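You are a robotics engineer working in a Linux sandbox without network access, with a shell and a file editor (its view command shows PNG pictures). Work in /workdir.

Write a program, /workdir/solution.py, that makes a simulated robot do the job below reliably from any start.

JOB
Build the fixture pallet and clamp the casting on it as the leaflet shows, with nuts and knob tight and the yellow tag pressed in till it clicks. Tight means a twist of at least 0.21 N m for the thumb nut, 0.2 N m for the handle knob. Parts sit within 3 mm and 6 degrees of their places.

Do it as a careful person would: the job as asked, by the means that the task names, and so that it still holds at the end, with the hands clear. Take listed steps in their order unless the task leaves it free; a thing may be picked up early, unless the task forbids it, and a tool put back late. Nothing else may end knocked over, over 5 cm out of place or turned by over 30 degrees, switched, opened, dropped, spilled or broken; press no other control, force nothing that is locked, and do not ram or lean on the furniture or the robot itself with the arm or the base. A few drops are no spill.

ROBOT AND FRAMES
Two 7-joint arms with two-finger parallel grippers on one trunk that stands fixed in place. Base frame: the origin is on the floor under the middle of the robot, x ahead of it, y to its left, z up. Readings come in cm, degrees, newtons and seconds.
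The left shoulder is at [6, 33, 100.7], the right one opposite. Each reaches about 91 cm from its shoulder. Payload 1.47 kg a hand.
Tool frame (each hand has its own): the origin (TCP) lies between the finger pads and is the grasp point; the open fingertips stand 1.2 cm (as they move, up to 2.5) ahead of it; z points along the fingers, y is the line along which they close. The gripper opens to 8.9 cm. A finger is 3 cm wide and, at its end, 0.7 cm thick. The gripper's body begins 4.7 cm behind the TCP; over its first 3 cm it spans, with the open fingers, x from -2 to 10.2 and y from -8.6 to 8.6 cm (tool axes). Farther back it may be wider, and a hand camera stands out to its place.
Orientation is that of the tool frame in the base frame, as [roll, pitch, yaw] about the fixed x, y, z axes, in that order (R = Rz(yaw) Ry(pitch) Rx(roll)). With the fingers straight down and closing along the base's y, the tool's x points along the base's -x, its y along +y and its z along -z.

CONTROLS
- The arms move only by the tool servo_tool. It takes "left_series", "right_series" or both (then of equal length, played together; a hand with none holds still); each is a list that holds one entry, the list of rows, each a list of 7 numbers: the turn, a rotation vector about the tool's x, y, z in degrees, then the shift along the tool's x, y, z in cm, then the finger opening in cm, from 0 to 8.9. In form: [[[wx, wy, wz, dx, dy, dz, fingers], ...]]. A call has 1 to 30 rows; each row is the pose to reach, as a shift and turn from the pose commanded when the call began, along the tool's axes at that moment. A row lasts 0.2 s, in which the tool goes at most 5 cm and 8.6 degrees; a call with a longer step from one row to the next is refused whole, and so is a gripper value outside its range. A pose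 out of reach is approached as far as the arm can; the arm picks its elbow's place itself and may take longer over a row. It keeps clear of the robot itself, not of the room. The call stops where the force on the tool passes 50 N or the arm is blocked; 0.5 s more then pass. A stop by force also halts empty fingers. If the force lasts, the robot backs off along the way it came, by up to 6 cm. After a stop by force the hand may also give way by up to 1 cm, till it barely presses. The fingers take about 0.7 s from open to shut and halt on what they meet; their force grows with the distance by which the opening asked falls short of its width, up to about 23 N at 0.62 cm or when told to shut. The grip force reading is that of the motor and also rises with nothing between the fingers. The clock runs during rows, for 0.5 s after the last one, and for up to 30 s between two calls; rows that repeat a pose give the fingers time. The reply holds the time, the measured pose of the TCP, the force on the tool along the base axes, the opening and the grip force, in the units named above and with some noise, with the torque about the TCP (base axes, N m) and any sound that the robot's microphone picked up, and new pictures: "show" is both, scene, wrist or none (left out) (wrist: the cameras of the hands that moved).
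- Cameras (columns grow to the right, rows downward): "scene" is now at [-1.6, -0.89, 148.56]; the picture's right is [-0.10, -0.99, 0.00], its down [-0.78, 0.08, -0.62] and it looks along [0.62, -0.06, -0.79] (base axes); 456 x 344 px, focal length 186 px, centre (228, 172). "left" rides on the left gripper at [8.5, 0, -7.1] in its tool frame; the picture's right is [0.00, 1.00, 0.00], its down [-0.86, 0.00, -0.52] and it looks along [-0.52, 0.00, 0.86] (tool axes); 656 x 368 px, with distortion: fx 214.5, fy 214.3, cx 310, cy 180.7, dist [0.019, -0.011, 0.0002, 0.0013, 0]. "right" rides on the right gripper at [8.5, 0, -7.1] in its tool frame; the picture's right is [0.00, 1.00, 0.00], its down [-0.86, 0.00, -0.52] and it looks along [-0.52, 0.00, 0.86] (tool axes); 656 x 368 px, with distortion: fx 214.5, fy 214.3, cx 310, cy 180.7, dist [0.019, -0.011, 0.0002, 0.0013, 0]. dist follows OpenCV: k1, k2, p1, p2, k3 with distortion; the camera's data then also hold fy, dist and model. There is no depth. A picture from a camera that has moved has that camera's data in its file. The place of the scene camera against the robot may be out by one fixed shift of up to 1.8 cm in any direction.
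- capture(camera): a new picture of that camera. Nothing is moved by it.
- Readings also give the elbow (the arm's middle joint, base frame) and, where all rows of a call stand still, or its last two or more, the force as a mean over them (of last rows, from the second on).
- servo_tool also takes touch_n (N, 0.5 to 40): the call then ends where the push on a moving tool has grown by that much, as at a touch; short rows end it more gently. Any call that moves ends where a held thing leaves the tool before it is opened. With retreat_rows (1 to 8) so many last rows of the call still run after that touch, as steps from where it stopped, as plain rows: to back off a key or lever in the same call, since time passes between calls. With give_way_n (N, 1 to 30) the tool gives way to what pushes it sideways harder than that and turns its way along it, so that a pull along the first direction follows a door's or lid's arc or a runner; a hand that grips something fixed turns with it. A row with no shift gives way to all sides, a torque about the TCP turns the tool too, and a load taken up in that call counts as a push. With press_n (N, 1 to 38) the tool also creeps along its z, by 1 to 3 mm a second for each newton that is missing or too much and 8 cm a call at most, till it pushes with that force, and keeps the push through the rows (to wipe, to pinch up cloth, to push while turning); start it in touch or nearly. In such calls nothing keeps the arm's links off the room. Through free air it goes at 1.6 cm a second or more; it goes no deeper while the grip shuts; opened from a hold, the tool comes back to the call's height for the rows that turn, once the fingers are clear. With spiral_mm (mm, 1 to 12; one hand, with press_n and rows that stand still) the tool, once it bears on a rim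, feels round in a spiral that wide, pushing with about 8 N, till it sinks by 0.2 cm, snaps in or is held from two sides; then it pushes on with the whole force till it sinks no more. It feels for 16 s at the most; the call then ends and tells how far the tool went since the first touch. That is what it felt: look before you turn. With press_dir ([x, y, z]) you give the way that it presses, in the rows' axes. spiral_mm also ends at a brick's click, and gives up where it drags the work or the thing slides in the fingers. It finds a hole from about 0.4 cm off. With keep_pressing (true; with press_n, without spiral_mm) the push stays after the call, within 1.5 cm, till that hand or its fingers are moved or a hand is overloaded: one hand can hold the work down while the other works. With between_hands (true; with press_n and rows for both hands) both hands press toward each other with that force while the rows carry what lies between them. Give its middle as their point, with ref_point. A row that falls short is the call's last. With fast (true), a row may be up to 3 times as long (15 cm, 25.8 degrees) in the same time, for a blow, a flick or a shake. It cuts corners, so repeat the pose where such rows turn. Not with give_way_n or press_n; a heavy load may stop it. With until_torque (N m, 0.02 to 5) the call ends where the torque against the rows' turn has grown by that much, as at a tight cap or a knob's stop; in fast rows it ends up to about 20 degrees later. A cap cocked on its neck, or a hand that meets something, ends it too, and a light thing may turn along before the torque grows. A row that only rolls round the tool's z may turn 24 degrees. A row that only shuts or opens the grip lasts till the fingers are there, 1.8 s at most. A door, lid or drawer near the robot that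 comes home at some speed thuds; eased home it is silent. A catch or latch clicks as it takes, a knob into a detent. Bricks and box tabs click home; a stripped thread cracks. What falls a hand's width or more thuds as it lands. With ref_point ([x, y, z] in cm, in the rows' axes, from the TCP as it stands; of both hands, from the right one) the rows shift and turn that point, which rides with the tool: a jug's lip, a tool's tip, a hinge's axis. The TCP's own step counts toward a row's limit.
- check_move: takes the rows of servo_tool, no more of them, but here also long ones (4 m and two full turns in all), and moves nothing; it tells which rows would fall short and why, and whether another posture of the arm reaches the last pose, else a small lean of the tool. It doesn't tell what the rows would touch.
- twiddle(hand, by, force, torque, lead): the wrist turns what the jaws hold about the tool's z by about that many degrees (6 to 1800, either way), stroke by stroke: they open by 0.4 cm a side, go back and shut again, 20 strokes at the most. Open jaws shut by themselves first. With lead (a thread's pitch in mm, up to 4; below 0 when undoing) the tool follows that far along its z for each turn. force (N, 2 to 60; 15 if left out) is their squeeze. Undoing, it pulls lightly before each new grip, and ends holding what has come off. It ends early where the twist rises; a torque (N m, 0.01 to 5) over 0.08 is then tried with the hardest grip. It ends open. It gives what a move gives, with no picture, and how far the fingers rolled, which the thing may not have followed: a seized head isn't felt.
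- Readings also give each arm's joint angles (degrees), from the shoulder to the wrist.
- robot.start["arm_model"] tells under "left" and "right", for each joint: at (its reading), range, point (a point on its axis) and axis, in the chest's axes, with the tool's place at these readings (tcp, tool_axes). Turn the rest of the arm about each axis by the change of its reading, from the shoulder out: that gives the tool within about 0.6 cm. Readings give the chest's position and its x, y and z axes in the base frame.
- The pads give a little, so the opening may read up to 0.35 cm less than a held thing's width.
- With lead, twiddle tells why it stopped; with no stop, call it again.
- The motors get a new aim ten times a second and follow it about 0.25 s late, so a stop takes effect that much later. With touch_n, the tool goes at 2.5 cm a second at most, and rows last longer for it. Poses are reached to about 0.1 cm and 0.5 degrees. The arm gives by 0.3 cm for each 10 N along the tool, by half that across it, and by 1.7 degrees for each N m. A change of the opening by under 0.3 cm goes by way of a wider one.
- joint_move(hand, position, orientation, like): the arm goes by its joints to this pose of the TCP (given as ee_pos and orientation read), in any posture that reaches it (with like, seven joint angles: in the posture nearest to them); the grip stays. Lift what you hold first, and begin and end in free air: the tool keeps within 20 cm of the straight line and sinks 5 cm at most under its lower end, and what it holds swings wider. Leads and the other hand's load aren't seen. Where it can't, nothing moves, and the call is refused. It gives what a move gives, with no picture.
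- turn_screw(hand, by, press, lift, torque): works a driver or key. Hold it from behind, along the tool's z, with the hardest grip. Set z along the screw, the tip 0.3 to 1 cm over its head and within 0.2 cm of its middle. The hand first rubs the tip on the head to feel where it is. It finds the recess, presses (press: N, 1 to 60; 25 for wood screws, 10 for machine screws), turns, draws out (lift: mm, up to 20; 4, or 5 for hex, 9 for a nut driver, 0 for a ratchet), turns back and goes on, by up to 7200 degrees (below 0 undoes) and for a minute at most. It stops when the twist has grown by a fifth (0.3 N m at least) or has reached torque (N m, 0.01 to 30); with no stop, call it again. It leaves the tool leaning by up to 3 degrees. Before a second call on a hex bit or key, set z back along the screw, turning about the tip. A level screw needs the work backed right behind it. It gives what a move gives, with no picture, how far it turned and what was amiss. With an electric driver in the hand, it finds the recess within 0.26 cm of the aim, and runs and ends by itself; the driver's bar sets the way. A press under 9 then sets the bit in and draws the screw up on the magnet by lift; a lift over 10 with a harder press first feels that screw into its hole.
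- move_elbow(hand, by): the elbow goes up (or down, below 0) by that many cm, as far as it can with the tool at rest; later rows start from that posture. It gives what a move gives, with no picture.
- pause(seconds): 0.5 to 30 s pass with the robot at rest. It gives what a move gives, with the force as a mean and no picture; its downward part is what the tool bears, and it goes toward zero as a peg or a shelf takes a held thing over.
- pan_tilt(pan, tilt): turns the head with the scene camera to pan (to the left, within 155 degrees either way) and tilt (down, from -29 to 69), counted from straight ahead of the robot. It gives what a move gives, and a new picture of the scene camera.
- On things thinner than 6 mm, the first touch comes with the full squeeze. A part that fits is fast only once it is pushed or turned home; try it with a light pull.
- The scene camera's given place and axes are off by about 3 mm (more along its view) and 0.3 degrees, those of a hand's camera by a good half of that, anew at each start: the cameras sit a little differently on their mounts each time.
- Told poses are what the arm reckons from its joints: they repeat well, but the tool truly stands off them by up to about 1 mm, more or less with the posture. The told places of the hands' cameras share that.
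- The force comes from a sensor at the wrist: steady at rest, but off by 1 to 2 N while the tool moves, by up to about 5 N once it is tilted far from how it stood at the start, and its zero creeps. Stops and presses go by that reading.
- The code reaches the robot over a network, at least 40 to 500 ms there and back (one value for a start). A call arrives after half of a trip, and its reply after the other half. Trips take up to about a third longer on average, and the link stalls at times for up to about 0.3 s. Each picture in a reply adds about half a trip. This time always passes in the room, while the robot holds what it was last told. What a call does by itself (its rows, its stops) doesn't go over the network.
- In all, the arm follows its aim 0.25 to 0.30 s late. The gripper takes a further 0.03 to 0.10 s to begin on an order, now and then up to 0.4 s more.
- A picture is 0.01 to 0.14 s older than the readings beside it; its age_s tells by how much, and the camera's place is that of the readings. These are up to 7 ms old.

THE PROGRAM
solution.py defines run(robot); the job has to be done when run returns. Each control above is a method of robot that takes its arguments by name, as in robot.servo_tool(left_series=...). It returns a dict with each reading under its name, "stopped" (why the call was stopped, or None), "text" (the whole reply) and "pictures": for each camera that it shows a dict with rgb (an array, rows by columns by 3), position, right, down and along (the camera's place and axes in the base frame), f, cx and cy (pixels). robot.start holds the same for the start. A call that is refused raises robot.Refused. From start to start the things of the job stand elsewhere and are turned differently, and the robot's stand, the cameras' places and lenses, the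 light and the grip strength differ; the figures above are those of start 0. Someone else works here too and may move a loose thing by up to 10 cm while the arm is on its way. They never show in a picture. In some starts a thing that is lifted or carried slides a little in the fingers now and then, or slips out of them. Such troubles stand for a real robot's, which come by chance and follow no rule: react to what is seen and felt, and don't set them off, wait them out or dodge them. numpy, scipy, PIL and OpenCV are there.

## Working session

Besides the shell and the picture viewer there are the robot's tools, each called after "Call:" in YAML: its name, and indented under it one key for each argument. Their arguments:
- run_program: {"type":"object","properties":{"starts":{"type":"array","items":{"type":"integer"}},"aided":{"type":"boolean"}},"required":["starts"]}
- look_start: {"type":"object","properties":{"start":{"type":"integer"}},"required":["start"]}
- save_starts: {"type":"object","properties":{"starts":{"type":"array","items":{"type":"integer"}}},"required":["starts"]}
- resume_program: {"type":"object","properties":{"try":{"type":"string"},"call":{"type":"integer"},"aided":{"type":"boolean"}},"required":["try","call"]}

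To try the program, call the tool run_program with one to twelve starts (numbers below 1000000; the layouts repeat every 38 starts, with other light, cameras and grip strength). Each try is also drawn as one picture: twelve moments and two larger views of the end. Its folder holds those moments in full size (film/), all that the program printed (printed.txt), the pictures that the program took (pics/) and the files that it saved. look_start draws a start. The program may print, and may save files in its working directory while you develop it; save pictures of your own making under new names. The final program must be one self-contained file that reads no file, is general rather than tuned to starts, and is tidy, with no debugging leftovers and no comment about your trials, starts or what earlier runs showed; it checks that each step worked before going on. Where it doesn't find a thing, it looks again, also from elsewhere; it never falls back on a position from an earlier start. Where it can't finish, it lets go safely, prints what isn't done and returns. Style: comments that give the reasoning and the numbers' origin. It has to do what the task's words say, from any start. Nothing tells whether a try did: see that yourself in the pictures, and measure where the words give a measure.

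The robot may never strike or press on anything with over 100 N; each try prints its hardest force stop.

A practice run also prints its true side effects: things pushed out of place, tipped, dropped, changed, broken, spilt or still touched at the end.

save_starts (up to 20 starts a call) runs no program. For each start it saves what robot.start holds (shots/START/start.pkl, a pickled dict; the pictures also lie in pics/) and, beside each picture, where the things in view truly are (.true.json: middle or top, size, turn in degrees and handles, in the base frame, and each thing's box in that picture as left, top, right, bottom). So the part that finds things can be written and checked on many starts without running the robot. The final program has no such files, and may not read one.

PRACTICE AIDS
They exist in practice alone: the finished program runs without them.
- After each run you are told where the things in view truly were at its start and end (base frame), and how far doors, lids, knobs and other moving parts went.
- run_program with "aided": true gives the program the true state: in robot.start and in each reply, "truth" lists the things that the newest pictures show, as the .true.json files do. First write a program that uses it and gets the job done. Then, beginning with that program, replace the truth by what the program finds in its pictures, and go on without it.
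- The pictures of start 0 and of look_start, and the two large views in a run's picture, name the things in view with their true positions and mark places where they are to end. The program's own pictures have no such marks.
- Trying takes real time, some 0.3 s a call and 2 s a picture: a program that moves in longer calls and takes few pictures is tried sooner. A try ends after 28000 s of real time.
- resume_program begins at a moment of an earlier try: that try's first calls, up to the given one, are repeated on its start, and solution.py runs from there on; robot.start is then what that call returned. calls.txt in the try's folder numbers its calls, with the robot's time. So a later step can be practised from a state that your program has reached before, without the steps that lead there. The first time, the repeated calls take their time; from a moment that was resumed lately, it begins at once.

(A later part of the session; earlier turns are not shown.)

```bash
cd /workdir; cat src/8_job.py
```

```text
# ---------------------------------------------------------------- the leaflet's steps

class Step:
    """One part to fit: its seat in the pallet's frame, and how far above the seat it first meets its bush or stud."""

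    def __init__(self, shape, guide, bottom, yaw=0.0, hole=0.0):
        self.shape, self.entry = shape, guide[2] - bottom
        self.seat = pose((guide[0], guide[1], bottom - shape.low)) @ spin(Z, yaw) @ pose((-hole, 0, 0))
        self.screwed = shape in (NUT, KNOB)
        self.lift = max(self.entry, CLAMP_STUDS[0, 2] - bottom) + SLIDE     # it has to get over the clamp studs
        self.drop = 0.35 if shape is WASHER else 0.0        # the pads reach below a washer


# Each part's bottom is the top of the one under it. The far posts go first, while the near ones are not yet in the way.
STEPS = ([Step(POST, bush, -1.1) for bush in BUSHES[:4]]
         + [Step(TAG, BUSHES[5], -0.6), Step(DATUM, BUSHES[4], -1.1)]
         + [Step(PILLAR, CENTRE_STUD, 0), Step(SPIGOT, CENTRE_STUD, 4.6), Step(NUT, CENTRE_STUD, 7.5)]
         + [Step(BLOCK, HANDLE_STUD, TONGUE, 90), Step(KNOB, HANDLE_STUD, TONGUE + 2.2)]
         + [Step(SLEEVE, stud, 0) for stud in CLAMP_STUDS]
         + [Step(CASTING, CENTRE_STUD, 5.5, 90)]
         + [Step(FINGER, stud, 8.9, bearing(-stud), -1.1) for stud in CLAMP_STUDS]
         + [Step(WASHER, stud, 9.9) for stud in CLAMP_STUDS]
         + [Step(NUT, stud, 10.4) for stud in CLAMP_STUDS])

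# The survey: each camera's x and y from the pallet's middle, and the tool's lean and roll. The pictures overlap all
# over the table and show the pallet from three sides for the calibration.
SURVEY = {'left': [(-5, 46, 0, 0), (5, 44, 25, 0), (-5, 26, 0, 0), (6, 14, 20, 0), (-4, 2, 0, -80), (-4, 8, 0, 70),
                   (-10, 34, 0, 50), (-14, 42, 0, -20), (5, 34, 25, 0)],
          'right': [(-5, -50, 0, 0), (6, -50, 25, 0), (6, -33, 25, 0), (-5, -32, 0, 0), (-16, -42, 0, -50), (-5, -24, 0, 50),
                    (7, -14, 25, 0), (-6, -6, 0, -70), (-6, 0, 0, 80)]}
SIGHT = np.array([-0.515, 0, 0.857])    # where a hand's camera looks, in the tool frame
PITCH = 0.11                            # of the threads, as the nuts were seen to sink
TWIST = 0.3                             # N m: 0.21 is asked; the rest covers the torque sensor's error


class Job:
    def __init__(self, robot):
        self.robot, self.world, self.sounds = robot, None, []
        self.arms = {side: Arm(robot, side, self.sounds) for side in SIDES}
        self.at_seat = None     # the part that has been brought to the present step's seat

    # ---------------------------------------------------------------- getting about

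    def obstacles(self, *without):
        return Obstacles(self.world.heights(without))

    def lifts(self, arm, tools):
        """A part is carried low, since it bounces and rolls far if it falls from high; unless another one is missing."""
        if not arm.held:
            return self.obstacles().lifts(tools, arm.opening)
        missing = sum(thing.pose is None for thing in self.world.things) > 1
        return self.obstacles().lifts(tools, arm.opening, apply(arm.hold, arm.held.shape.surface[::3]), 9 if missing else 2)

    def above(self, arm, tool):
        """The pose over tool from which the hand, with what it holds, can travel freely."""
        return raised(tool, self.lifts(arm, tool[None])[0])

    def travel(self, arm, goal, **options):
        """Takes a hand up, across and down to goal, once the other hand is out of the way."""
        for other in self.arms.values():
            if other is not arm and difference(other.at, PARKED[other.side])[0] > 3:
                self.park(other)
        if not arm.held and max(abs(arm.joints[[0, 2]])) > 95 and difference(arm.at, goal)[0] > 10:
            self.park(arm)
        self.fly(arm, goal, **options)
        if difference(arm.at, goal)[0] > 1:     # a joint has got to its end
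            self.park(arm)
            self.fly(arm, goal, **options)

    def fly(self, arm, goal, **options):
        way = arm.way_to(goal)
        if arm.held:
            way[1:-1, 2, 3] = way[[0, -1], 2, 3].min()
        need = way[:, 2, 3] + self.lifts(arm, way)
        # The way climbs gently and has a single crest, so that cutting its corners costs no clearance.
        along = np.linalg.norm(way[:, :2, 3] - way[0, :2, 3], axis=1)
        need = (need - (1.2 if arm.held else 0.6) * abs(along[:, None] - along)).max(1)
        way[:, 2, 3] = np.minimum(np.maximum.accumulate(need), np.maximum.accumulate(need[::-1])[::-1])
        pace, swing = (1, 8) if not arm.held else (0.55, 4.5) if arm.held.shape is CASTING else (0.65, 8)
        legs = [paced(leg, step * pace, swing) for leg, step in (([arm.at, way[0]], 3), (way, 4.5), ([way[-1], goal], 2.5))]
        arm.aim = arm.at
        # The last pose is held for a row: a picture is older than its readings.
        if follow({arm: np.concatenate(legs + [[goal]])}, **options)['stopped']:
            self.still_held(arm)
            raise Mishap(f'the {arm.side} hand was stopped on its way')

    def withdraw(self, arm):
        """Straight up into free air."""
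        arm.line(self.above(arm, arm.aim))

    def park(self, arm):
        self.fly(arm, PARKED[arm.side])
        arm.relax()

    # ---------------------------------------------------------------- looking

    def sweep(self, pallet):
        """Both cameras' pictures of the whole table, from 29 cm above it."""
        views = {side: [] for side in SIDES}
        for stations in zip(*SURVEY.values()):
            paths = {}
            for (side, arm), (x, y, lean, roll) in zip(self.arms.items(), stations):
                eye = np.r_[pallet[:2, 3] + (x, y), 103]
                axes = reaching(side, eye, lean, roll)
                goals = pose(eye - axes @ CAMERA - np.outer(np.arange(30), unit((eye - SHOULDERS[side]) * (1, 1, 0))), axes)
                goal = goals[np.argmax(posture(side, goals)[0] < 62)]       # drawn in till it is within reach
                arm.aim, paths[arm] = arm.at, np.concatenate([paced(arm.way_to(goal)), [goal]])
            follow(paths, show='wrist')
            for side, arm in self.arms.items():
                views[side].append(arm.view())
        return views

    def survey(self):
        """Finds the pallet, the cameras' true mounts, the rack, the leaflet and the parts."""
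        follow({arm: paced(arm.way_to(PARKED[side])) for side, arm in self.arms.items()})
        for pan in (0, 12, -12):
            scene = View(self.robot.pan_tilt(pan=pan, tilt=48)['pictures']['scene'])
            rough = rough_pallet(scene)
            if rough is not None:
                views = self.sweep(rough)
                pallet, errors, sightings = calibrate(views, rough)
                if sightings >= 6:
                    break
        else:
            raise Mishap('the pallet is not to be seen')
        scene.told[:3, 3] += pallet[:3, 3] - rough[:3, 3]
        for side, arm in self.arms.items():
            arm.mount, arm.error = views[side][0].mount, errors[side]
            arm.read(arm.reply)
            for view in views[side]:
                view.told[:3, 3] -= arm.error
        views = views['left'] + views['right']
        self.world = World(pallet)
        self.world.find_rack(views)
        self.world.find_leaflet(views, scene)
        self.world.identify(self.world.things, views)
        self.world.remember(views)
        note('survey', pallet[:3, 3], bearing(pallet[:3, 0]), errors, sightings, self.world)  # dev

    def survey_again(self):
        for arm in self.arms.values():
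            self.park(arm)
        # Each time from a little elsewhere, in case something was hidden.
        views = sum(self.sweep(pose(RANDOM.uniform((-4, -5, 0), (0, 5, 0))) @ self.world.pallet).values(), [])
        self.world.find_rack(views)
        self.world.identify([thing for thing in self.world.loose() if thing is not self.at_seat and not thing.perched], views)
        note('survey again', self.world)  # dev

    def look_at(self, place, seen=(), distance=17):
        """A picture of a place, from a side that differs from those already seen."""
        choices, obstacles = [], self.obstacles()
        lean, roll = grid((0, 20, 40), np.arange(-150, 151, 30)).T
        for side, arm in self.arms.items():
            axes = reaching(side, place, lean, roll)
            tools = pose(place - axes @ (CAMERA + distance * SIGHT), axes)
            tools = raised(tools, obstacles.lifts(tools, OPEN))
            eyes = apply(tools, [CAMERA])[:, 0]
            far, turned = difference(tools, arm.at)
            cost = strain(side, tools, obstacles) + far / 25 + turned / 180 + np.linalg.norm(eyes - place, axis=1) / 8 \
                + np.interp(angle(eyes - place, Z), (10, 25, 35, 70), (2, 0, 0, 3))      # slanting views tell most
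            cost += 4 * ramp(-np.min([angle(eyes - place, v.eye - place) for v in seen] + [np.full(len(eyes), 90)], 0), -45, 0)
            sight = place + (eyes - place)[:, None] * np.linspace(0.25, 0.9, 12)[:, None]
            cost += 3 * (sight[..., 2] < obstacles.top(sight, 0.8)).any(1)
            choices.append((cost.min(), side, tools[cost.argmin()]))
        cost, side, tool = min(choices, key=lambda choice: choice[0])
        if not np.isfinite(cost):
            raise Mishap('a place is out of sight')
        self.travel(self.arms[side], tool, show='wrist')
        return self.arms[side].view()

    def seek(self, thing, place, views=()):
        """Looks for a thing that was moved or dropped near place; if it isn't there, all over the table."""
        views = [*views, self.look_at(place, views, 27)]
        self.world.identify([thing], views, place, 16)
        for _ in range(2):      # one picture doesn't tell which way up it lies
            note('seek', thing)  # dev
            seen = thing.merit > 0.7 * SURE[thing.shape]
            views.append(self.look_at(thing.place if seen else place, views, 19 if seen else 27))
            self.world.identify([thing], views, place, 16)
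            note('sought', thing)  # dev
            [snap(f'sought {thing.merit:.2f}', thing.shape, thing.pose, v) for v in views[-2:] if thing.pose is not None]  # dev
            if seen and thing.merit > 0.75 * SURE[thing.shape]:
                return
        if thing.merit < 0.75 * SURE[thing.shape]:
            self.survey_again()

    def confirm(self, thing, view):
        """Corrects a thing's pose from a close picture; one in doubt is also seen from another side."""
        world, shape, place = self.world, thing.shape, thing.place
        world.hide([view], world.others(thing))
        T, score = world.refine(shape, thing.pose, [view], 0.25)
        snap(f'look {score:.2f} was {thing.merit:.2f} {T[:3, 3] - place}', shape, T, view)  # dev
        stayed = np.linalg.norm(T[:3, 3] - place) < 0.7 and score > max(0.5 * thing.merit, 0.2)
        if stayed and (thing.checked or T[2, 2] > 0.999 and world.sure(Thing(shape, T, score + 0.08))):
            thing.pose, thing.checked = thing.pose if thing.leaning else T, 1
        else:
            views, before = [view, self.look_at(place, [view])], thing.checked
            world.identify([thing], views, place, 3)
            note('second look', thing)  # dev
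            [snap(f'second {thing.merit:.2f}', shape, thing.pose, v) for v in views if thing.pose is not None]  # dev
            if thing.merit > 0.55 * SURE[shape]:
                thing.checked = 1 + before * (np.linalg.norm(thing.place - place) < 0.7)
            else:
                world.blanks.append((shape, place))
                self.seek(thing, place, views)
        self.notice(view, thing)

    def notice(self, view, known):
        """Follows up other loose things that the picture no longer shows where they were."""
        world = self.world
        for thing in world.others(known):
            if thing.placed or thing.perched or thing.shape is CASTING or np.linalg.norm(view.eye - thing.place) > 28:
                continue
            world.hide([view], world.others(thing))
            if view.sees(apply(thing.pose, thing.shape.surface[::5])).all() and \
                    world.refine(thing.shape, thing.pose, [view], 0.2)[1] < 0.3 * thing.merit:
                found = world.search(thing.shape, [view], world.others(thing), thing.place, 12, count=1)
                note('notice', thing, found[:1])  # dev
                if found and found[0].merit > 0.9 * SURE[thing.shape]:
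                    thing.pose, thing.merit, thing.leaning, thing.checked = found[0].pose, found[0].merit, False, 0

    def check_hold(self, arm, view):
        """Notices if the part has slid down or swung between the pads.

        The pose that it was gripped in is known better than one picture can tell, so only a clear change counts.
        """
        shape, start = arm.held.shape, arm.at @ arm.hold
        level = unit(np.cross(arm.at[:3, 1], Z))
        axes = np.transpose([level, arm.at[:3, 1], np.cross(level, arm.at[:3, 1])])
        to_beat = max(fit(shape, start, [view], (0.06, 0.04, 0.08, 0, 1.5, 0), axes, 5, held=True)[1], 0.15) + 0.2
        slide, swing = grid(span(0, min(SLIDE, 2 * shape.radius), 0.25), np.arange(-30, 31, 5)).T
        poses = pose(arm.at[:3, 3]) @ spin(axes[:, 1], swing) @ pose(-arm.at[:3, 3]) @ raised(start, -slide)
        T, score = max((fit(shape, T, [view], (0.1, 0, 0.15, 0, 3, 0), axes, 6, held=True)
                        for T in poses[np.argsort(-merit(shape, poses, [view], 1.5, held=True))[:3]]), key=lambda r: r[1])
        pixels = np.hypot(*np.subtract(view.project(shape.surface, T), view.project(shape.surface, start))[:2]).max()
        snap(f'hold {to_beat - 0.2:.2f} other {score:.2f} {(T - start)[:3, 3] @ axes} {turn_of(T[:3, :3] @ start[:3, :3].T) @ axes[:, 1]:.0f} px {pixels:.0f}', shape, start, view, T)  # dev
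        if score > to_beat and pixels > 3:
            note('slide')  # dev
            arm.hold = inverse(arm.at) @ T

    def bush_offset(self, view, seat):
        """The arm's error at this posture, from how the bushes near the seat appear shifted."""
        shifts, weights = [np.zeros(3)], [0.1]
        for k, u, v in sight_bushes(view, self.world.pallet, 0.4):
            bush, ray = self.world.on_pallet(BUSHES[k]), view.pose[:3, :3] @ inverse(view.K) @ (u, v, 1)
            shifts.append(view.eye + ray * (bush[2] - view.eye[2]) / ray[2] - bush)
            weights.append(1 / (1 + np.linalg.norm((bush - seat[:3, 3])[:2]) / 3))
            note('  bush', k, shifts[-1], weights[-1])  # dev
        return np.average(shifts, 0, weights)

    # ---------------------------------------------------------------- taking and putting

    def fetch(self, planner, things):
        """Picks up the best of the things; returns the plan that it was picked up for."""
        looked = None
        for _ in range(9):
            things = [thing for thing in things if thing.pose is not None]
< truncated lines 260-415 >
...ide], plan.thing
        self.carry(arm, plan.goal, SLIDE)
        height = self.poise(arm, plan.goal, 1)[2, 3]
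        arm.lower(height - 0.3, 4, height)
        thing.pose = self.world.settled(thing.shape, pose((arm.at @ arm.hold)[None, :3, 3], plan.goal[:3, :3]))[0]
        thing.leaning, thing.moved = False, True
        self.let_go(arm)

    def insert(self, arm, step, seat):
        """Lowers the held part into its bush or onto its stud; tells whether it was felt to go all the way."""
        height = self.poise(arm, seat, step.entry + 1)[2, 3]
        # A nut gets only as far as the thread's start, 0.15 to 0.5 past the stud's tip.
        home = step.entry - 0.15 if step.screwed else 0.22
        left = arm.lower(height + step.drop, 5, height + step.entry)
        note(f'  insert left {left:.2f} of {step.entry:.2f}', (arm.at - seat @ inverse(arm.hold))[:2, 3], arm.force)  # dev
        self.still_held(arm)
        if left > home:
            guided = arm.feel_round()
            left = arm.lower(height + step.drop, 8)
            note(f'  spiral {guided} left {left:.2f}', (arm.at - seat @ inverse(arm.hold))[:2, 3], arm.force)  # dev
            self.still_held(arm)
            if not (guided or step.screwed or left + step.drop < step.entry - 0.35):
                raise Mishap(f'the {step.shape.name} does not go in')
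        return left <= home

    def snapped(self):
        return self.sounds[-1:] == ['snap']

    def click(self, tag):
        """Presses on the tag's top till it is heard to snap in. In a grip, it rather slides between the pads."""
        for force in (12, 20, 28):
            cost, arm, tool = touching(tag.place[None] + TAG.high * Z, self.obstacles(tag), self.arms)
            if not self.snapped() and np.isfinite(cost):
                self.press(arm, tool, force)
                note('  press', force, self.sounds, arm.at[2, 3] - tool[2, 3])  # dev
                self.let_go(arm)
        if not self.snapped():
            raise Mishap('the tag does not click')

    # ---------------------------------------------------------------- screwing

    def start_thread(self, arm):
        """Turns the held nut with a light push till a pull shows that the thread has caught."""
        obstacles = self.obstacles()
        for _ in range(4):
            middle = (arm.at @ arm.hold)[:3, 3]
            arc = pose(middle) @ spin(Z, -np.arange(10, 201, 10)) @ pose(-middle) @ arm.aim
            free = strain(arm.side, arc, obstacles) + obstacles.cost(arc, arm.width) < LAST_RESORT
            degrees = max(10 * np.argmin(np.r_[free, False]), 50)
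            arm.line(raised(arm.aim, -0.2))         # 4 N, by the arm's give
            turned, _ = arm.swivel(middle, degrees, PITCH * degrees / 360, until_torque=0.15)
            arm.line(raised(arm.aim, 0.2))
            before = arm.at[2, 3]
            arm.line(raised(arm.aim, 0.3))
            note(f'  thread turned {turned:.0f} rise {arm.at[2, 3] - before:.2f}', arm.force)  # dev
            self.still_held(arm)
            if arm.at[2, 3] - before < 0.17:
                arm.line(raised(arm.aim, -0.3))
                return
            arm.swivel(middle, -turned)
            arm.lower(arm.at[2, 3] - 1, 4, arm.at[2, 3] - 0.3)
            arm.feel_round()
            arm.line(raised(arm.aim, 0.1))
            arm.lower(arm.at[2, 3] - 1, 4, arm.at[2, 3] - 0.3)
        raise Mishap(f'the {arm.held.shape.name} does not take the thread')

    def screwing_grip(self, thing, seat):
        """The hand, its pose at the seat and the stroke that turn a nut fastest."""
        holds, _, costs = grips(thing.shape)
        poses = variants(thing.shape, seat)
        centred = np.linalg.norm(np.cross(holds[:, :3, 3] - Z * np.mean(HANDLES[thing.shape][0][2:]), holds[:, :3, 2]), axis=1) < 0.6
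        table = handling(thing.shape, poses, self.obstacles(thing), 1.5, centred)
        stroke = 15 * room_to_turn(table)
        straight = (holds[:, 2, 2] < -0.999) & (abs(holds[:, 0, 3]) < 0.01)
        seconds = 360 * (0.4 / np.where(straight, 24, 8) + 4 / np.maximum(stroke, 1))       # for one turn
        far = np.array([difference(seat, arm.at)[0] for arm in self.arms.values()])
        cost = seconds / 8 + 0.3 * table + 2 * costs + far[:, None, None] / 25
        k, p, g = np.unravel_index(cost.argmin(), cost.shape)
        if not np.isfinite(cost.min()) or stroke[k, p, g] < 30:
            raise Mishap(f'there is no room to turn the {thing.shape.name}')
        return self.arms[SIDES[k]], poses[p] @ holds[g], stroke[k, p, g]

    def stroke(self, arm, middle, degrees):
        """Turns the gripped nut, fast while it runs freely. Returns how far it got and whether it is tight.

        A slow turn ends where the twist has grown by TWIST, or the pads slip under nearly as much. The hand gives way
        a little at a stop, so this is done till enough twist is still to be read afterwards, or four times.
        """
        idle, twists = arm.twist(middle), []
        turned, stopped = arm.swivel(middle, degrees, until_torque=0.12)
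        note(f'  stroke {turned:.0f} {stopped}', arm.force, arm.torque)  # dev
        while stopped and degrees - turned > 10:
            more, stopped = arm.swivel(middle, min(degrees - turned, 120), pace=5, until_torque=TWIST)
            note(f'   slow +{more:.0f} {stopped} twist {arm.twist(middle) - idle:.2f}', arm.force, arm.torque)  # dev
            turned, twists = turned + more, twists + [abs(arm.twist(middle) - idle)]
            stopped |= twists[-1] > 0.8 * TWIST
            if stopped and len(twists) >= (2 if max(twists) > 0.75 * TWIST else 4):
                return turned, True
        return turned, False

    def tighten(self, thing, seat):
        """Runs a nut down its thread, stroke by stroke, till it is tight."""
        middle, width = thing.place.copy(), HANDLES[thing.shape][0][1]
        arm, tool, degrees = self.screwing_grip(thing, pose((*middle[:2], seat[2, 3])))
        tool_height = tool[2, 3] - seat[2, 3]       # over the nut's middle
        note('screwing', arm.side, degrees, angle(tool[:3, 2], -Z))  # dev
        opening = arm.opening = width + 2 * CLEARANCE + 0.1
        over = raised(tool, middle[2] - seat[2, 3] + 2)
        self.travel(arm, over)
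        arm.settle(over)
        if arm.lower(middle[2] + tool_height + 0.08, 7) > 0.3:
            raise Mishap(f'the fingers met something on the way to the {thing.shape.name}')
        arm.aim = pose((*tool[:2, 3], arm.aim[2, 3]), tool[:3, :3])
        for total in range(0, 14 * 360, degrees):       # the longest thread has 10 turns
            arm.grip(0)
            if abs(arm.gap - width) > 0.35:
                raise Mishap(f'the {thing.shape.name} is not on its stud')
            if not total:       # in case the thread has yet to catch
                arm.line(raised(arm.aim, -0.15))
            turned, tight = self.stroke(arm, middle, degrees)
            if tight:
                thing.pose = seat
                return self.let_go(arm)
            arm.grip(opening)
            arm.swivel(middle, -turned)
            thing.pose = raised(thing.pose, -min(PITCH * turned / 360, thing.place[2] - seat[2, 3]))
            if (lag := arm.aim[2, 3] - tool_height - thing.place[2]) > 0.25:
                arm.line(raised(arm.aim, -lag))
        arm.grip(0)     # it has not taken the thread, so it is lifted off again
        arm.held, arm.hold, thing.pose = thing, inverse(arm.at) @ thing.pose, None
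        raise Mishap(f'the {thing.shape.name} does not get tight')

    # ---------------------------------------------------------------- the job

    def inspect(self, step, seat, view, felt):
        """Makes sure from pictures that the part is on its seat, or a nut on its stud; if not, it counts as loose again.

        The pictures tell heights only to 0.5 cm. So if it was felt to go home, it takes more to doubt that.
        """
        world, shape, thing, views = self.world, step.shape, self.at_seat, [view]
        reckoned, thing.pose = thing.pose, None
        while True:
            world.hide(views, [other for other in world.others() if other.place[2] > seat[2, 3]
                               or np.linalg.norm((other.place - seat[:3, 3])[:2]) > 3])
            reach = (0.06, 0.06, 0.2, 0, 0, 0 if shape.round else 3)
            T, score = max((fit(shape, raised(seat, up), views, reach, rounds=6) for up in span(0, step.entry, 0.8)),
                           key=lambda result: result[1] - (0.15 if felt else 0.03) * (result[0][2, 3] > seat[2, 3] + 0.5))
            proud = T[2, 3] > seat[2, 3] + 0.5
            snap(f'seated {score:.2f} {(T - seat)[:3, 3]} {difference(T, seat)[1]:.1f} felt {felt}', shape, T, views[-1], seat)  # dev
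            if len(views) == 2 or felt and not proud and score > 0.55 * SURE[shape]:
                break
            views.append(self.look_at(seat[:3, 3], views))
        self.at_seat = None
        if score > (0.8 if felt and proud else 0.4) * SURE[shape]:
            if proud and not step.screwed or shape is TAG and not (felt or self.snapped()):
                thing.pose, thing.perched = T, True
                return
        elif felt:
            world.identify([thing], views, seat[:3, 3], 12)
            if thing.merit > 0.9 * SURE[shape] and np.linalg.norm((thing.place - seat[:3, 3])[:2]) > 1:
                return
        else:
            self.seek(thing, seat[:3, 3], views)
            if thing.pose is not None:
                return
        self.at_seat, thing.pose = thing, reckoned

    def bring(self, step, seat):
        """Fetches a part for the step, puts it on its seat and lets go; a nut is left with its thread caught."""
        world, planner = self.world, Planner(self.world, self.arms, step.shape, step)
        things = world.loose(step.shape)
        if all(thing.pose is None for thing in things):
            self.survey_again()
        # One that has fallen on the pallet goes first.
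        things = [thing for thing in things if thing.pose is not None and world.floor(thing.place) > PLATE - 1][:1] or things
        for _ in range(5):
            plan = self.fetch(planner, things)
            if plan.final:
                break
            self.set_down(plan)
            things = [plan.thing]
        else:
            raise Mishap(f'the {step.shape.name} does not come to lie well')
        arm, thing, goal = self.arms[plan.side], plan.thing, raised(plan.goal, -step.drop)
        view = self.carry(arm, goal, 7.5 if step.shape is CASTING else step.entry + SLIDE)
        if step.shape in (POST, TAG, DATUM):
            goal = pose(self.bush_offset(view, goal)) @ goal
        self.at_seat, thing.pose = thing, None
        felt = self.insert(arm, step, goal)
        if step.screwed:
            self.start_thread(arm)
            thing.pose, arm.held = pose((*(arm.at @ arm.hold)[:2, 3], seat[2, 3] + step.entry - 0.4)), None
            arm.grip(arm.gap + 2 * CLEARANCE + 0.1)
            return
        if step.shape is TAG:
            arm.lower(arm.at[2, 3] - 1.2, 10)
        thing.pose = seat
        self.let_go(arm, show='wrist')
        self.inspect(step, seat, arm.view(), felt or step.shape is TAG)
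        if not self.at_seat:
            raise Mishap(f'the {step.shape.name} is not on its seat')

    def fit_part(self, step):
        """One step of the leaflet. After a mishap at the seat it first sees how far the part got."""
        seat = self.world.pallet @ step.seat
        if self.at_seat:
            if self.at_seat.pose is None:       # it slipped from the fingers there
                self.at_seat.pose = raised(seat, (step.entry - 0.3) * step.screwed)
            self.inspect(step, seat, self.look_at(seat[:3, 3]), False)
        if not self.at_seat:
            if step.shape in (SLEEVE, CASTING):
                self.clear_round()
            self.bring(step, seat)
        if step.screwed:
            self.tighten(self.at_seat, seat)
        if step.shape is TAG:
            self.click(self.at_seat)
        self.at_seat.placed, self.at_seat = True, None

    def free_hands(self):
        """The hands go up and put down what they hold. Returns what has to be looked for, and where."""
        doubtful = []
        for arm in self.arms.values():
            arm.aim, thing = arm.at, arm.held
            if not thing and arm.opening == 0:
                self.let_go(arm)
            self.withdraw(arm)
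            if thing and arm.gap > 0.4:
                arm.width, self.at_seat = float(arm.gap), None
                self.put_aside(arm)
            if thing and thing is not self.at_seat:
                doubtful.append((thing, np.r_[arm.at[:2, 3], TABLE + 2]))
            arm.held = None
            arm.grip(OPEN)
        return doubtful

    def put_aside(self, arm):
        """Sets the held part down in the attitude that it has, on the handiest free spot."""
        thing, now = arm.held, arm.at @ arm.hold
        spots = np.reshape(Planner(self.world, self.arms, thing.shape).spots(thing, 20)[0], (-1, 1, 3))
        goals = pose(spots, turn(np.outer(np.arange(0, 360, 30), Z)) @ now[:3, :3]).reshape(-1, 4, 4)
        goals = self.world.settled(thing.shape, goals)
        tools, obstacles = goals @ inverse(arm.hold), self.obstacles()
        cost = strain(arm.side, tools, obstacles) + strain(arm.side, raised(tools, 12)) \
            + np.dot((1 / 30, 1 / 180), difference(tools, arm.at)) + np.minimum(obstacles.cost(tools, arm.width), LAST_RESORT)
        self.set_down(Plan(0, thing, arm.side, now, 0, goals[cost.argmin()], False))

    def insist(self, step):
        for attempt in range(7):
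            try:
                if attempt:
                    for thing, place in self.free_hands():
                        self.seek(thing, place)
                if attempt == 3:        # something that was moved unseen may be in the way
                    self.survey_again()
                return self.fit_part(step)
            except (Mishap, self.robot.Refused) as mishap:
                print(f'{step.shape.name}: {mishap}')
                note('MISHAP', mishap)  # dev
        raise Mishap(f'the {step.shape.name} could not be fitted')

    def leave(self):
        for _ in range(3):
            with contextlib.suppress(Mishap, self.robot.Refused):
                if any(arm.opening < OPEN for arm in self.arms.values()):
                    self.free_hands()
                for arm in self.arms.values():
                    self.fly(arm, PARKED[arm.side])
                return


def run(robot):
    job, left = Job(robot), list(STEPS)
    begin(job, left)  # dev
    try:
        job.survey()
        while left:
            checkpoint(job, left[0])  # dev
            job.insist(left[0])
            left.pop(0)
    except (Mishap, robot.Refused) as mishap:
        print(f'Stopped: {mishap}. Not done:', ', '.join(step.shape.name for step in left))
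    if job.world:
        job.leave()
```

```bash
cd /workdir; sed -n 255,420p src/8_job.py
```

```text
    def fetch(self, planner, things):
        """Picks up the best of the things; returns the plan that it was picked up for."""
        looked = None
        for _ in range(9):
            things = [thing for thing in things if thing.pose is not None]
            if not things:
                raise Mishap(f'no {planner.shape.name} is to be seen')
            plan = planner.best(things)
            note('plan', plan)  # dev
            if plan.cost > LAST_RESORT:
                unsure = [thing for thing in things if not (thing.checked or thing.perched or self.world.sure(thing))]
                for thing in unsure:
                    self.confirm(thing, self.look_at(thing.place))
                if unsure or any(map(self.move_aside, planner.in_the_way(things))) or self.nudge(planner, things, plan.cost):
                    continue
            if not np.isfinite(plan.cost):
                if self.lay_anew(planner, things):
                    continue
                for thing in things:        # it may have been seen wrongly
                    thing.checked = 0
                    self.world.blanks.append((thing.shape, thing.place))
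                raise Mishap(f'there is no way to grip the {planner.shape.name}')
            arm, thing = self.arms[plan.side], plan.thing
            arm.opening = OPEN
            hover = self.above(arm, plan.grasp)
            far, turned = difference(arm.at, hover)
            # A picture from where the hand now is cancels most of the arm's and the camera's errors.
            if looked == (thing, arm) and (thing.checked or thing.perched) and far < 6 and turned < 35:
                self.pick(arm, plan)
                return plan
            self.travel(arm, hover, show='wrist')
            if not thing.perched and thing.checked < 2:
                self.confirm(thing, arm.view())
            looked = thing, arm
            things = [thing] if thing.checked or thing.perched else self.world.loose(thing.shape)
        raise Mishap(f'the {planner.shape.name} does not hold still in the pictures')

    def move_aside(self, thing):
        """Puts a thing on a spot where it is out of the way; tells whether there was a way to."""
        planner = Planner(self.world, self.arms, thing.shape)
        possible = planner.best([thing]).cost < LAST_RESORT
        note('aside', thing, possible)  # dev
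        if possible:
            self.set_down(self.fetch(planner, [thing]))
        return possible

    def lay_anew(self, planner, things):
        """Takes one of the things as it lies and lets it come to rest in the open; tells whether there was a way to."""
        plan = min(map(planner.any_grip, things), key=lambda plan: plan.cost)
        note('lay anew', plan.cost, plan.thing)  # dev
        if np.isfinite(plan.cost):
            arm = self.arms[plan.side]
            self.travel(arm, self.above(arm, plan.grasp))
            self.pick(arm, plan)
            self.put_aside(arm)
            self.seek(plan.thing, plan.thing.place)
        return np.isfinite(plan.cost)

    def press(self, arm, tool, force):
        """Brings the shut fingertips down on something that they meet at the pose tool; without a force, just to there."""
        arm.opening = 0
        self.travel(arm, raised(tool, 3))
        arm.settle(raised(tool, 3))
        arm.lower(tool[2, 3] - (force and 0.8 + 0.05 * force), force or 5, tool[2, 3])

    def nudge(self, planner, things, to_beat):
        """Slides one of the things into the open or pushes it over; tells whether there was a way to."""
        stuck = [thing for thing in things if planner.at_start(thing)[1].min() > LAST_RESORT]
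        cost, thing, arm, tool, shift, force = min((way for thing in stuck for way in planner.nudges(thing)),
                                                   key=lambda way: way[0], default=[np.inf] * 6)
        note('nudge', cost, thing, shift)  # dev
        if not cost < to_beat - HOP:
            return False
        self.press(arm, tool, force)
        options = dict(press_n=force, press_dir=(-arm.aim[2, :3]).tolist()) if force else dict(touch_n=10)
        follow({arm: paced([arm.aim, pose(shift) @ arm.aim], 0.5)}, **options)
        arm.aim = arm.at
        self.let_go(arm)
        self.seek(thing, thing.place + shift / 2)
        return True

    def clear_round(self):
        """The sleeves and the casting will stand in the fingers' way, so what lies close by the pallet is moved first."""
        world = self.world
        coming = [Thing(step.shape, world.pallet @ step.seat) for step in STEPS if step.shape in (SLEEVE, CASTING)]
        for thing in world.loose(FINGER) + world.loose(WASHER) + world.loose(NUT):
            if thing.pose is not None and np.linalg.norm(thing.place - world.pallet[:3, 3]) < 22:
                planner, gone = Planner(world, self.arms, thing.shape), world.loose(SLEEVE) + world.loose(CASTING)
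                now, later = planner.at_start(thing)[1].min(), planner.at_start(thing, gone, coming)[1].min()
                if later > min(now + 1, 4.5):
                    self.set_down(self.fetch(planner, [thing]))

    def pick(self, arm, plan):
        thing, grasp, width = plan.thing, plan.grasp, plan.width
        # As wide as there is room for: the closing fingers then make up for an error in the part's place.
        others, openings = self.obstacles(thing), np.minimum(width + CLEARANCE * np.array([7, 4, 2]), OPEN)
        arm.opening = next((opening for opening in openings if others.admit(grasp, width, opening)), openings[-1])
        # Quickly to 1 cm over whatever stands near the fingers, and from there by feel.
        near = raised(grasp, 1 - min(self.obstacles().room(grasp[None], hand_points(width, OPEN)[0], 1.6)[0], -1))
        over = raised(near, max(arm.at[2, 3] - near[2, 3], 0))
        arm.aim, thing.checked, thing.perched = arm.at, 0, False
        follow({arm: np.concatenate([paced([arm.at, over]), [over], paced([over, near], 2.5)])})
        arm.settle(near)
        if arm.lower(grasp[2, 3] + 0.08, 7) > 0.3:
            raise Mishap(f'the fingers met something on the way to the {thing.shape.name}')
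        arm.grip(0)
        error = inverse(arm.at) @ grasp
        note('gripped', arm.gap, error[:3, 3], turn_of(error[:3, :3]))  # dev
        if not -0.4 < arm.gap + SLANT * (thing.shape is CASTING) - width < 0.3:
            self.world.blanks += [(thing.shape, thing.place)] * int(arm.gap < width - 1)
            arm.grip(min(max(width, arm.gap) + 2 * CLEARANCE, OPEN))
            raise Mishap(f'the fingers did not close well on the {thing.shape.name}')
        # The pads centre the part along the closing line and leave it as it lay in their plane.
        arm.hold = pose(error[:3, 3] * (1, 0, 1), turn(turn_of(error[:3, :3]) * Y)) @ plan.hold
        if thing.shape is CASTING:
            arm.hold = arm.hold @ inverse(SAGGING)
        arm.held, arm.width, thing.pose = thing, float(arm.gap), None
        # Slowly at first, since it may be on a pin or in a hole.
        arm.line(raised(arm.aim, {SLEEVE: 4, CASTING: 7}.get(thing.shape, 1.5)), 1.0)

    def still_held(self, arm):
        if arm.held and abs(arm.gap - arm.width) > 0.35:
            raise Mishap(f'the {arm.held.shape.name} slipped from the fingers')

    def carry(self, arm, goal, height):
        """Brings the held part to that height over goal and sees how it sits in the fingers now."""
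        self.still_held(arm)
        self.travel(arm, raised(goal, height) @ inverse(arm.hold), show='wrist')
        self.still_held(arm)
        view = arm.view()
        if arm.held.shape is not CASTING:
            self.check_hold(arm, view)
            return view
        for reach in (0.7, 0.2):        # its sag changes as the hand leans to level it
            T, score = fit(CASTING, arm.at @ arm.hold, [view], np.array([1, 1, 1, 6, 6, 4]) * reach, rounds=12)
            snap(f'casting {score:.2f} {(T - arm.at @ arm.hold)[:3, 3]} {turn_of(T[:3, :3] @ (arm.at @ arm.hold)[:3, :3].T)}', CASTING, T, view)  # dev
            if score < 0.3:
                raise Mishap('the casting is not seen well in the hand')
            arm.hold = inverse(arm.at) @ T
            arm.aim = arm.at
            arm.line(raised(goal, height if reach > 0.5 else 4.5) @ inverse(arm.hold), 1.0, 2.5)
            arm.grip(0, show='wrist')
            view = arm.view()
        arm.hold = inverse(arm.at) @ fit(CASTING, arm.at @ arm.hold, [view], (0.15, 0.15, 0.15, 1, 1, 1), rounds=10)[0]
        return view

    def let_go(self, arm, **options):
        extra, arm.held = 1.8 * SLANT if arm.held and arm.held.shape is CASTING else 0.1, None
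        arm.grip(min(arm.gap + 2 * CLEARANCE + extra, OPEN))
        self.withdraw(arm)
        arm.grip(OPEN, **options)

    def poise(self, arm, goal, height):
        """Lines the held part up over goal, at least that high; returns the tool's pose with the part at goal."""
        tool = goal @ inverse(arm.hold)
        arm.settle(raised(tool, max(arm.at[2, 3] - tool[2, 3], height)))
        return tool

    def set_down(self, plan):
        """Puts the held part on a free spot, to be gripped anew."""
        arm, thing = self.arms[plan.side], plan.thing
        self.carry(arm, plan.goal, SLIDE)
        height = self.poise(arm, plan.goal, 1)[2, 3]
        arm.lower(height - 0.3, 4, height)
        thing.pose = self.world.settled(thing.shape, pose((arm.at @ arm.hold)[None, :3, 3], plan.goal[:3, :3]))[0]
        thing.leaning, thing.moved = False, True
```

```bash
cd /workdir; cat dev/build.py dev/footer.py dev/s.py; cat dev/t12.py | head -80
```

```text
"""build.py final | build.py [steps=0,1,2] [mishaps=3] [state=runs/x/state05.pkl] [extra=file.py]"""
import sys, glob, base64, zlib, pickle
src=''.join(open(f).read() for f in sorted(glob.glob('/workdir/src/[0-9]*.py')))
if sys.argv[1:]==['final']:
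    src=''.join(l for l in src.splitlines(True) if not l.rstrip().endswith('# dev'))
else:
    c=dict(a.split('=') for a in sys.argv[1:]); C={}
    if 'steps' in c:
        C['steps']=[i for p in c['steps'].split(',') for i in range(int(p.split('-')[0]),int(p.split('-')[-1])+1)]
    for k in ('mishaps','limit'):
        if k in c: C[k]=int(c[k])
    if 'drops' in c: C['drops']=[i for p in c['drops'].split(',') for i in range(int(p.split('-')[0]),int(p.split('-')[-1])+1)]
    if 'state' in c:
        b=open(c['state'],'rb').read(); C['state']=base64.b64encode(zlib.compress(b)).decode(); print('resume at call',pickle.loads(b)['n'])
    src+=f'\nCONFIG = {C!r}\n'+open('/workdir/dev/footer.py').read()
    if 'extra' in c: src+=open(c['extra']).read()
compile(src,'s','exec'); open('/workdir/solution.py','w').write(src); print(len(src.splitlines()),'lines')


# ================================================================ development only
import base64, os, pickle, time, traceback, zlib
np.set_printoptions(precision=2, suppress=True, linewidth=200)
DEV = dict(n=0, t=0.0, snaps=[], sheet=0, mishaps=0, job=None, real=time.time(), cpu=time.process_time())
SHAPES = {s.name: s for s in RESTS}
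Thing.__repr__ = lambda t: f'<{t.shape.name} ' + ('?' if t.pose is None else f'{t.place} z{t.pose[:3, 2]} yaw {bearing(t.pose[:3, 0]):.0f} m{t.merit:.2f}' + ' lean' * t.leaning + ' placed' * t.placed) + '>'
World.__repr__ = lambda w: '\n    '.join([f'rack {None if w.rack is None else (w.rack[:3, 3], bearing(w.rack[:3, 0]))} leaflet {w.leaflet[:3, 3]}'] + [repr(t) for t in w.things])
Plan.__repr__ = lambda p: f'{p.thing} {p.side} cost {p.cost:.1f} ' + (f'final {p.final} lean {angle(p.grasp[:3, 2], -Z):.0f}->{angle((p.goal @ inverse(p.hold))[:3, 2], -Z):.0f} w {p.width} hold {p.hold[:3, 3]} goal {p.goal[:3, 3]}' if np.isfinite(p.cost) else '')


class Spy:
    def __init__(self, robot):
        self.robot, self.start, self.Refused = robot, robot.start, robot.Refused

    def __getattr__(self, name):
        def call(**k):
            if time.time() - DEV['real'] > CONFIG.get('limit', 4200):
                raise SystemError('real time limit')
            short = {a: (f'{len(b[0])}rows last {np.round(b[0][-1], 2).tolist()}' if a.endswith('series') else b) for a, b in k.items() if b != 'none'}
            try:
                r = getattr(self.robot, name)(**k)
            except Exception as e:
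                note('REFUSED', name, short, e)
                raise
            DEV['n'] += 1
            DEV['t'] = r.get('time_s', DEV['t'])
            sides = [s for s in SIDES if s + '_series' in k or k.get('hand') == s]
            text = ' | '.join(l for l in r['text'].splitlines() if not l.startswith(('left_', 'right_', 'time_s', 'chest', 'head')) and 'joints allow' not in l)
            DEV['truth'] = r.get('truth') or DEV.get('truth')
            for s in sides:
                arm = DEV['job'].arms[s]
                if arm.held and r.get('truth'):
                    at = pose(np.array(r[s + '_ee_pos']) - arm.error, Rotation.from_euler('xyz', r[s + '_orientation'], degrees=True).as_matrix())
                    text = true_of(arm.held.shape, at @ arm.hold, at[:3, :3]) + ' ' + text
            with open('calls.log', 'a') as f:
                f.write(f"{DEV['n']} t={DEV['t']} real={time.time() - DEV['real']:.0f} {name} {short} " + ' '.join(
                    f"p={r[s + '_ee_pos']} o={r[s + '_orientation']} F={r[s + '_force']} T={r[s + '_torque']} gap={r[s + '_finger_gap']} j={r[s + '_joint angles']}" for s in sides) + f' {text}\n')
            return r
        return call


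def true_of(shape, T, axes=np.eye(3)):
    mine = [t for t in DEV.get('truth') or [] if shape.name in t['name']]
    t = min(mine, key=lambda t: np.linalg.norm(t['centre'] - T[:3, 3]), default=None)
    if t is None or np.linalg.norm(t['centre'] - T[:3, 3]) > 6:
        return ''
    return f"TRUE{(t['centre'] - T[:3, 3]) @ axes} tilt {t['tilt']}/{angle(T[:3, 2], Z):.0f}" + ('' if shape.round else f" yaw {wrap(t['yaw'] - bearing(T[:3, 0]), 36 if shape is CASTING else 180):.0f}")


def note(*a):
    with open('notes.txt', 'a') as f:
        f.write(f"[{DEV['n']} {DEV['t']:.0f}s cpu{time.process_time() - DEV['cpu']:.0f}] " + ' '.join(f'{x:.2f}' if isinstance(x, float) else str(x) for x in a) + '\n')
    if a[0] == 'MISHAP':
        DEV['mishaps'] += 1
        if DEV['mishaps'] >= CONFIG.get('mishaps', 99):
            raise SystemError('too many mishaps')


def snap(text, shape, T, view, prior=None, size=200):
    k = DEV['sheet'] * 40 + len(DEV['snaps'])
    note(f'  snap{k}', shape.name, text, true_of(shape, T))
    pickle.dump(dict(k=k, text=text, shape=shape.name, T=T, prior=prior, told=view.told, mount=view.mount, free=cv2.imencode('.png', view.open)[1], call=DEV['n']), open('snaps.pkl', 'ab'))
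    u, v, d = view.project(T[None, :3, 3])
    half = (shape.radius * 1.3 + .8) * view.K[0, 0] / d[0]
    s = size / 2 / half
    A = np.array([[s, 0, size / 2 - s * u[0]], [0, s, size / 2 - s * v[0]]])
    im = (255 * (cv2.warpAffine(view.rgb[:, :, ::-1], A, (size, size), flags=cv2.INTER_CUBIC) / 255.) ** .8).astype(np.uint8)
    TT, E = shape.facing(T[None], view.eye)
    E = shape.outlines[E]
    u, v, _ = view.project(E[..., :3], TT)
    for a, b, w in zip(u[0], v[0], np.abs(E[..., 3:]).sum(-1)[0]):
        if w:
            cv2.circle(im, (int((a * s + A[0, 2]) * 16), int((b * s + A[1, 2]) * 16)), 12, (255, 0, 255), -1, cv2.LINE_AA, 4)
    for c, w in (((0, 0, 0), 3), ((0, 255, 255), 1)):
        cv2.putText(im, f"{k} c{DEV['n']} {' '.join(text.split()[:2])}", (2, 12), 0, .42, c, w)
    DEV['snaps'].append(im)
    ims = DEV['snaps'] + [0 * im] * (-len(DEV['snaps']) % 8)
    cv2.imwrite(f"snaps{DEV['sheet']}.jpg", np.vstack([np.hstack(ims[i:i + 8]) for i in range(0, len(ims), 8)]), [cv2.IMWRITE_JPEG_QUALITY, 92])
    if len(DEV['snaps']) == 40:
        DEV['snaps'], DEV['sheet'] = [], DEV['sheet'] + 1


def checkpoint(job, step):
    w = job.world
    state = dict(n=DEV['n'], step=STEPS.index(step), pallet=w.pallet, rack=w.rack, leaflet=w.leaflet,
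                 things=[{k: v for k, v in vars(t).items() if k not in ('shape', 'views')} for t in w.things],
                 arms={s: (a.mount, a.error, a.aim, a.opening) for s, a in job.arms.items()})
    pickle.dump(state, open(f"state{state['step']:02d}.pkl", 'wb'))
    note(f"=== step {state['step']} {step.shape.name} real {time.time() - DEV['real']:.0f}")


def restore(job, state):
    job.world = w = World(state['pallet'])
    w.rack, w.leaflet, DEV['n'] = state['rack'], state['leaflet'], state['n']
    for t, d in zip(w.things, state['things']):
        vars(t).update(d)
    for s, a in job.arms.items():
        a.mount, a.error, a.aim, a.opening = state['arms'][s]
        a.read(a.reply)


def begin(job, left):
    DEV['job'] = job
    if 'steps' in CONFIG:
        left[:] = [STEPS[i] for i in CONFIG['steps']]
    if 'state' in CONFIG:
        state = pickle.loads(zlib.decompress(base64.b64decode(CONFIG['state'])))
        left[:] = [s for s in left if STEPS.index(s) >= state['step']]
        job.survey = lambda: restore(job, state)


_run = run


def run(robot):
    try:
        _run(Spy(robot))
    except Exception:
        note('CRASH', traceback.format_exc())
        print(traceback.format_exc()[-100:])
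    note('END real', time.time() - DEV['real'])
    print(f"sim {DEV['t']:.0f} real {time.time() - DEV['real']:.0f} cpu {time.process_time() - DEV['cpu']:.0f} calls {DEV['n']}")
"""compact summary of runs: s.py 013 [start]"""
import sys,glob,re
for d in sorted(glob.glob(f'/workdir/runs/{sys.argv[1]}_start{sys.argv[2] if len(sys.argv)>2 else "*"}')):
    print('##',d.split('/')[-1]); out=[];cur=None
    for l in open(d+'/notes.txt'):
        m=re.match(r'\[(\d+) (\d+)s cpu(\d+)\] +(.*)',l)
        if not m: continue
        n,t,_,x=m.groups(); t=int(t)
        if x.startswith('=== step') or x.startswith('END'):
            real=float(x.split()[-1])
            if cur: out.append(f"{cur['h']}@{cur['n']} {t-cur['t']}s/{real-cur['r']:.0f} "+re.sub(r'(p{4,})',lambda m:f'p*{len(m.group(1))} ',cur['e']))
            cur=dict(h=x.split()[2]+x.split()[-3][:4] if x[0]=='=' else '',t=t,n=n,e='',r=real)
        elif cur is None: continue
        elif x.startswith('gripped'): cur['e']+='G'
        elif x.startswith('insert'): cur['e']+='p'
        elif x.startswith('second look'): cur['e']+='2'
        elif x.startswith('thread'): cur['e']+='t'
        elif x.startswith('stroke'): cur['e']+='.'
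        elif x.startswith('slide'): cur['e']+=' SLIDE '
        elif x.startswith('spiral'): cur['e']+='S'
        elif x.startswith('unwound'): cur['e']+='U'
        elif x.startswith('press'): cur['e']+='P'
        elif x.startswith(('MISHAP','CRASH','REFUSED','the tag','seek','survey again','notice','drag','nudge','aside')): cur['e']+=f' <{n}:{x[:48]}> '
    print(' | '.join(out))
"""offline planner test: plays the whole job on the survey data with ideal moves"""
from lib import *
cv2.setNumThreads(1)
class A: pass
def note(*a): pass
def one(run):
    views,scene,truth,P,err=calibrated(run); W=World(P); W.rack,W.leaflet=pickle.load(open(run+'/fix.pkl','rb'))
    for th,(n,T,m,l) in zip(W.things,pickle.load(open(run+'/found.pkl','rb'))): th.pose,th.merit,th.leaning=T,m,l
    arms={s:A() for s in SIDES}
    for s in SIDES: arms[s].at=PARKED[s]; arms[s].side=s
    J=Job.__new__(Job); J.world=W; J.arms=arms
    out=[f'{run.split("start")[1]} {P[0,3]:.0f},{P[1,3]:.0f}:']; t0=time.time(); worst=[0]; hops=[0]
    def show(p):
        a,b=angle(p.grasp[:3,2],-Z),angle((p.goal@inverse(p.hold))[:3,2],-Z); worst[0]=max(worst[0],p.cost,3.5*(max(a,b)>31))
        out.append(f'{p.side[0]}{p.cost:.1f}'+(f'[{a:.0f},{b:.0f}]' if a>1 or b>1 else ''))
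    def aside(th):
        p=Planner(W,arms,th.shape).best([th]); out.append(f'<{th.shape.name.split()[-1][:4]} ')
        if p.cost<LAST_RESORT: show(p); th.pose=p.goal; th.leaning=False; th.moved=True; hops[0]+=1
        out.append('>'); worst[0]=9; return p.cost<LAST_RESORT
    def fetch(pl,things):
        for _ in range(6):
            p=pl.best(things)
            if p.cost>LAST_RESORT:
                if any(aside(o) for o in pl.in_the_way(things)): continue
                c,th,arm,tool,shift,_=min((w for t in things for w in pl.nudges(t)),key=lambda w:w[0],default=[np.inf]*6)
                if c<p.cost-HOP:
                    out.append(f'DRAG({c:.1f} {th.place[:2]} {shift[:2]} {arm.side[0]}@{angle(tool[:3,2],-Z):.0f})'); worst[0]=9
                    T=pose(shift)@th.pose
                    if th.leaning: T=W.settled(th.shape,pose(T[:3,3],turn(Z*bearing(T[:3,0])))[None])[0]
                    th.pose,th.leaning=T,False; continue
            break
        return p
    def set_down(p):
        out.append(f'<pre {p.thing.shape.name.split()[-1][:4]} '); worst[0]=9
        if np.isfinite(p.cost): show(p); p.thing.pose=p.goal; p.thing.leaning=False; p.thing.moved=True; hops[0]+=1
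        else: out.append('INF')
        out.append('>')
    J.fetch,J.set_down=fetch,set_down
    for st in STEPS:
        seat=P@st.seat; pl=Planner(W,arms,st.shape,st)
        things=[t for t in W.loose(st.shape) if t.pose is not None]
        before=len(out); worst[0]=0; out.append(' '+st.shape.name.split()[-1][:4]+':')
        if not things: out.append('NONE'); continue
        if st.shape in (SLEEVE,CASTING): J.clear_round()
        for hop in range(7):
            p=fetch(pl,things)
            if not np.isfinite(p.cost): worst[0]=9; out.append(f'INF(goal {pl.at_goal(())[1].min():.1f}, start {[round(float(pl.at_start(t)[1].min()),1) for t in things]} {[t.place.round(1).tolist() for t in things]})'); break
            show(p)
            p.thing.pose=p.goal if p.final else W.settled(st.shape,p.goal[None])[0]; p.thing.leaning=False; p.thing.moved=True; things=[p.thing]
            if p.final: break
            out.append('>'); hops[0]+=1
        p.thing.pose=seat; p.thing.placed=True
        if st.screwed:
            try:
                arm,tool,stroke=J.screwing_grip(p.thing,seat); out.append(f'({arm.side[0]}{stroke}@{angle(tool[:3,2],-Z):.0f})'); worst[0]=max(worst[0],3.5*(stroke<100))
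            except Mishap as m: out.append('(NOSCREW)'); worst[0]=9
        if worst[0]<3.5: del out[before:]
    return ''.join(out)+f' hops {hops[0]} {time.time()-t0:.0f}s'
if __name__=='__main__':
    from multiprocessing import Pool
    with Pool(2) as p:
        for o in p.imap(one,RUNS if len(sys.argv)<2 else [r for r in RUNS if r.split('start')[1] in sys.argv[1:]]): print(o)
```

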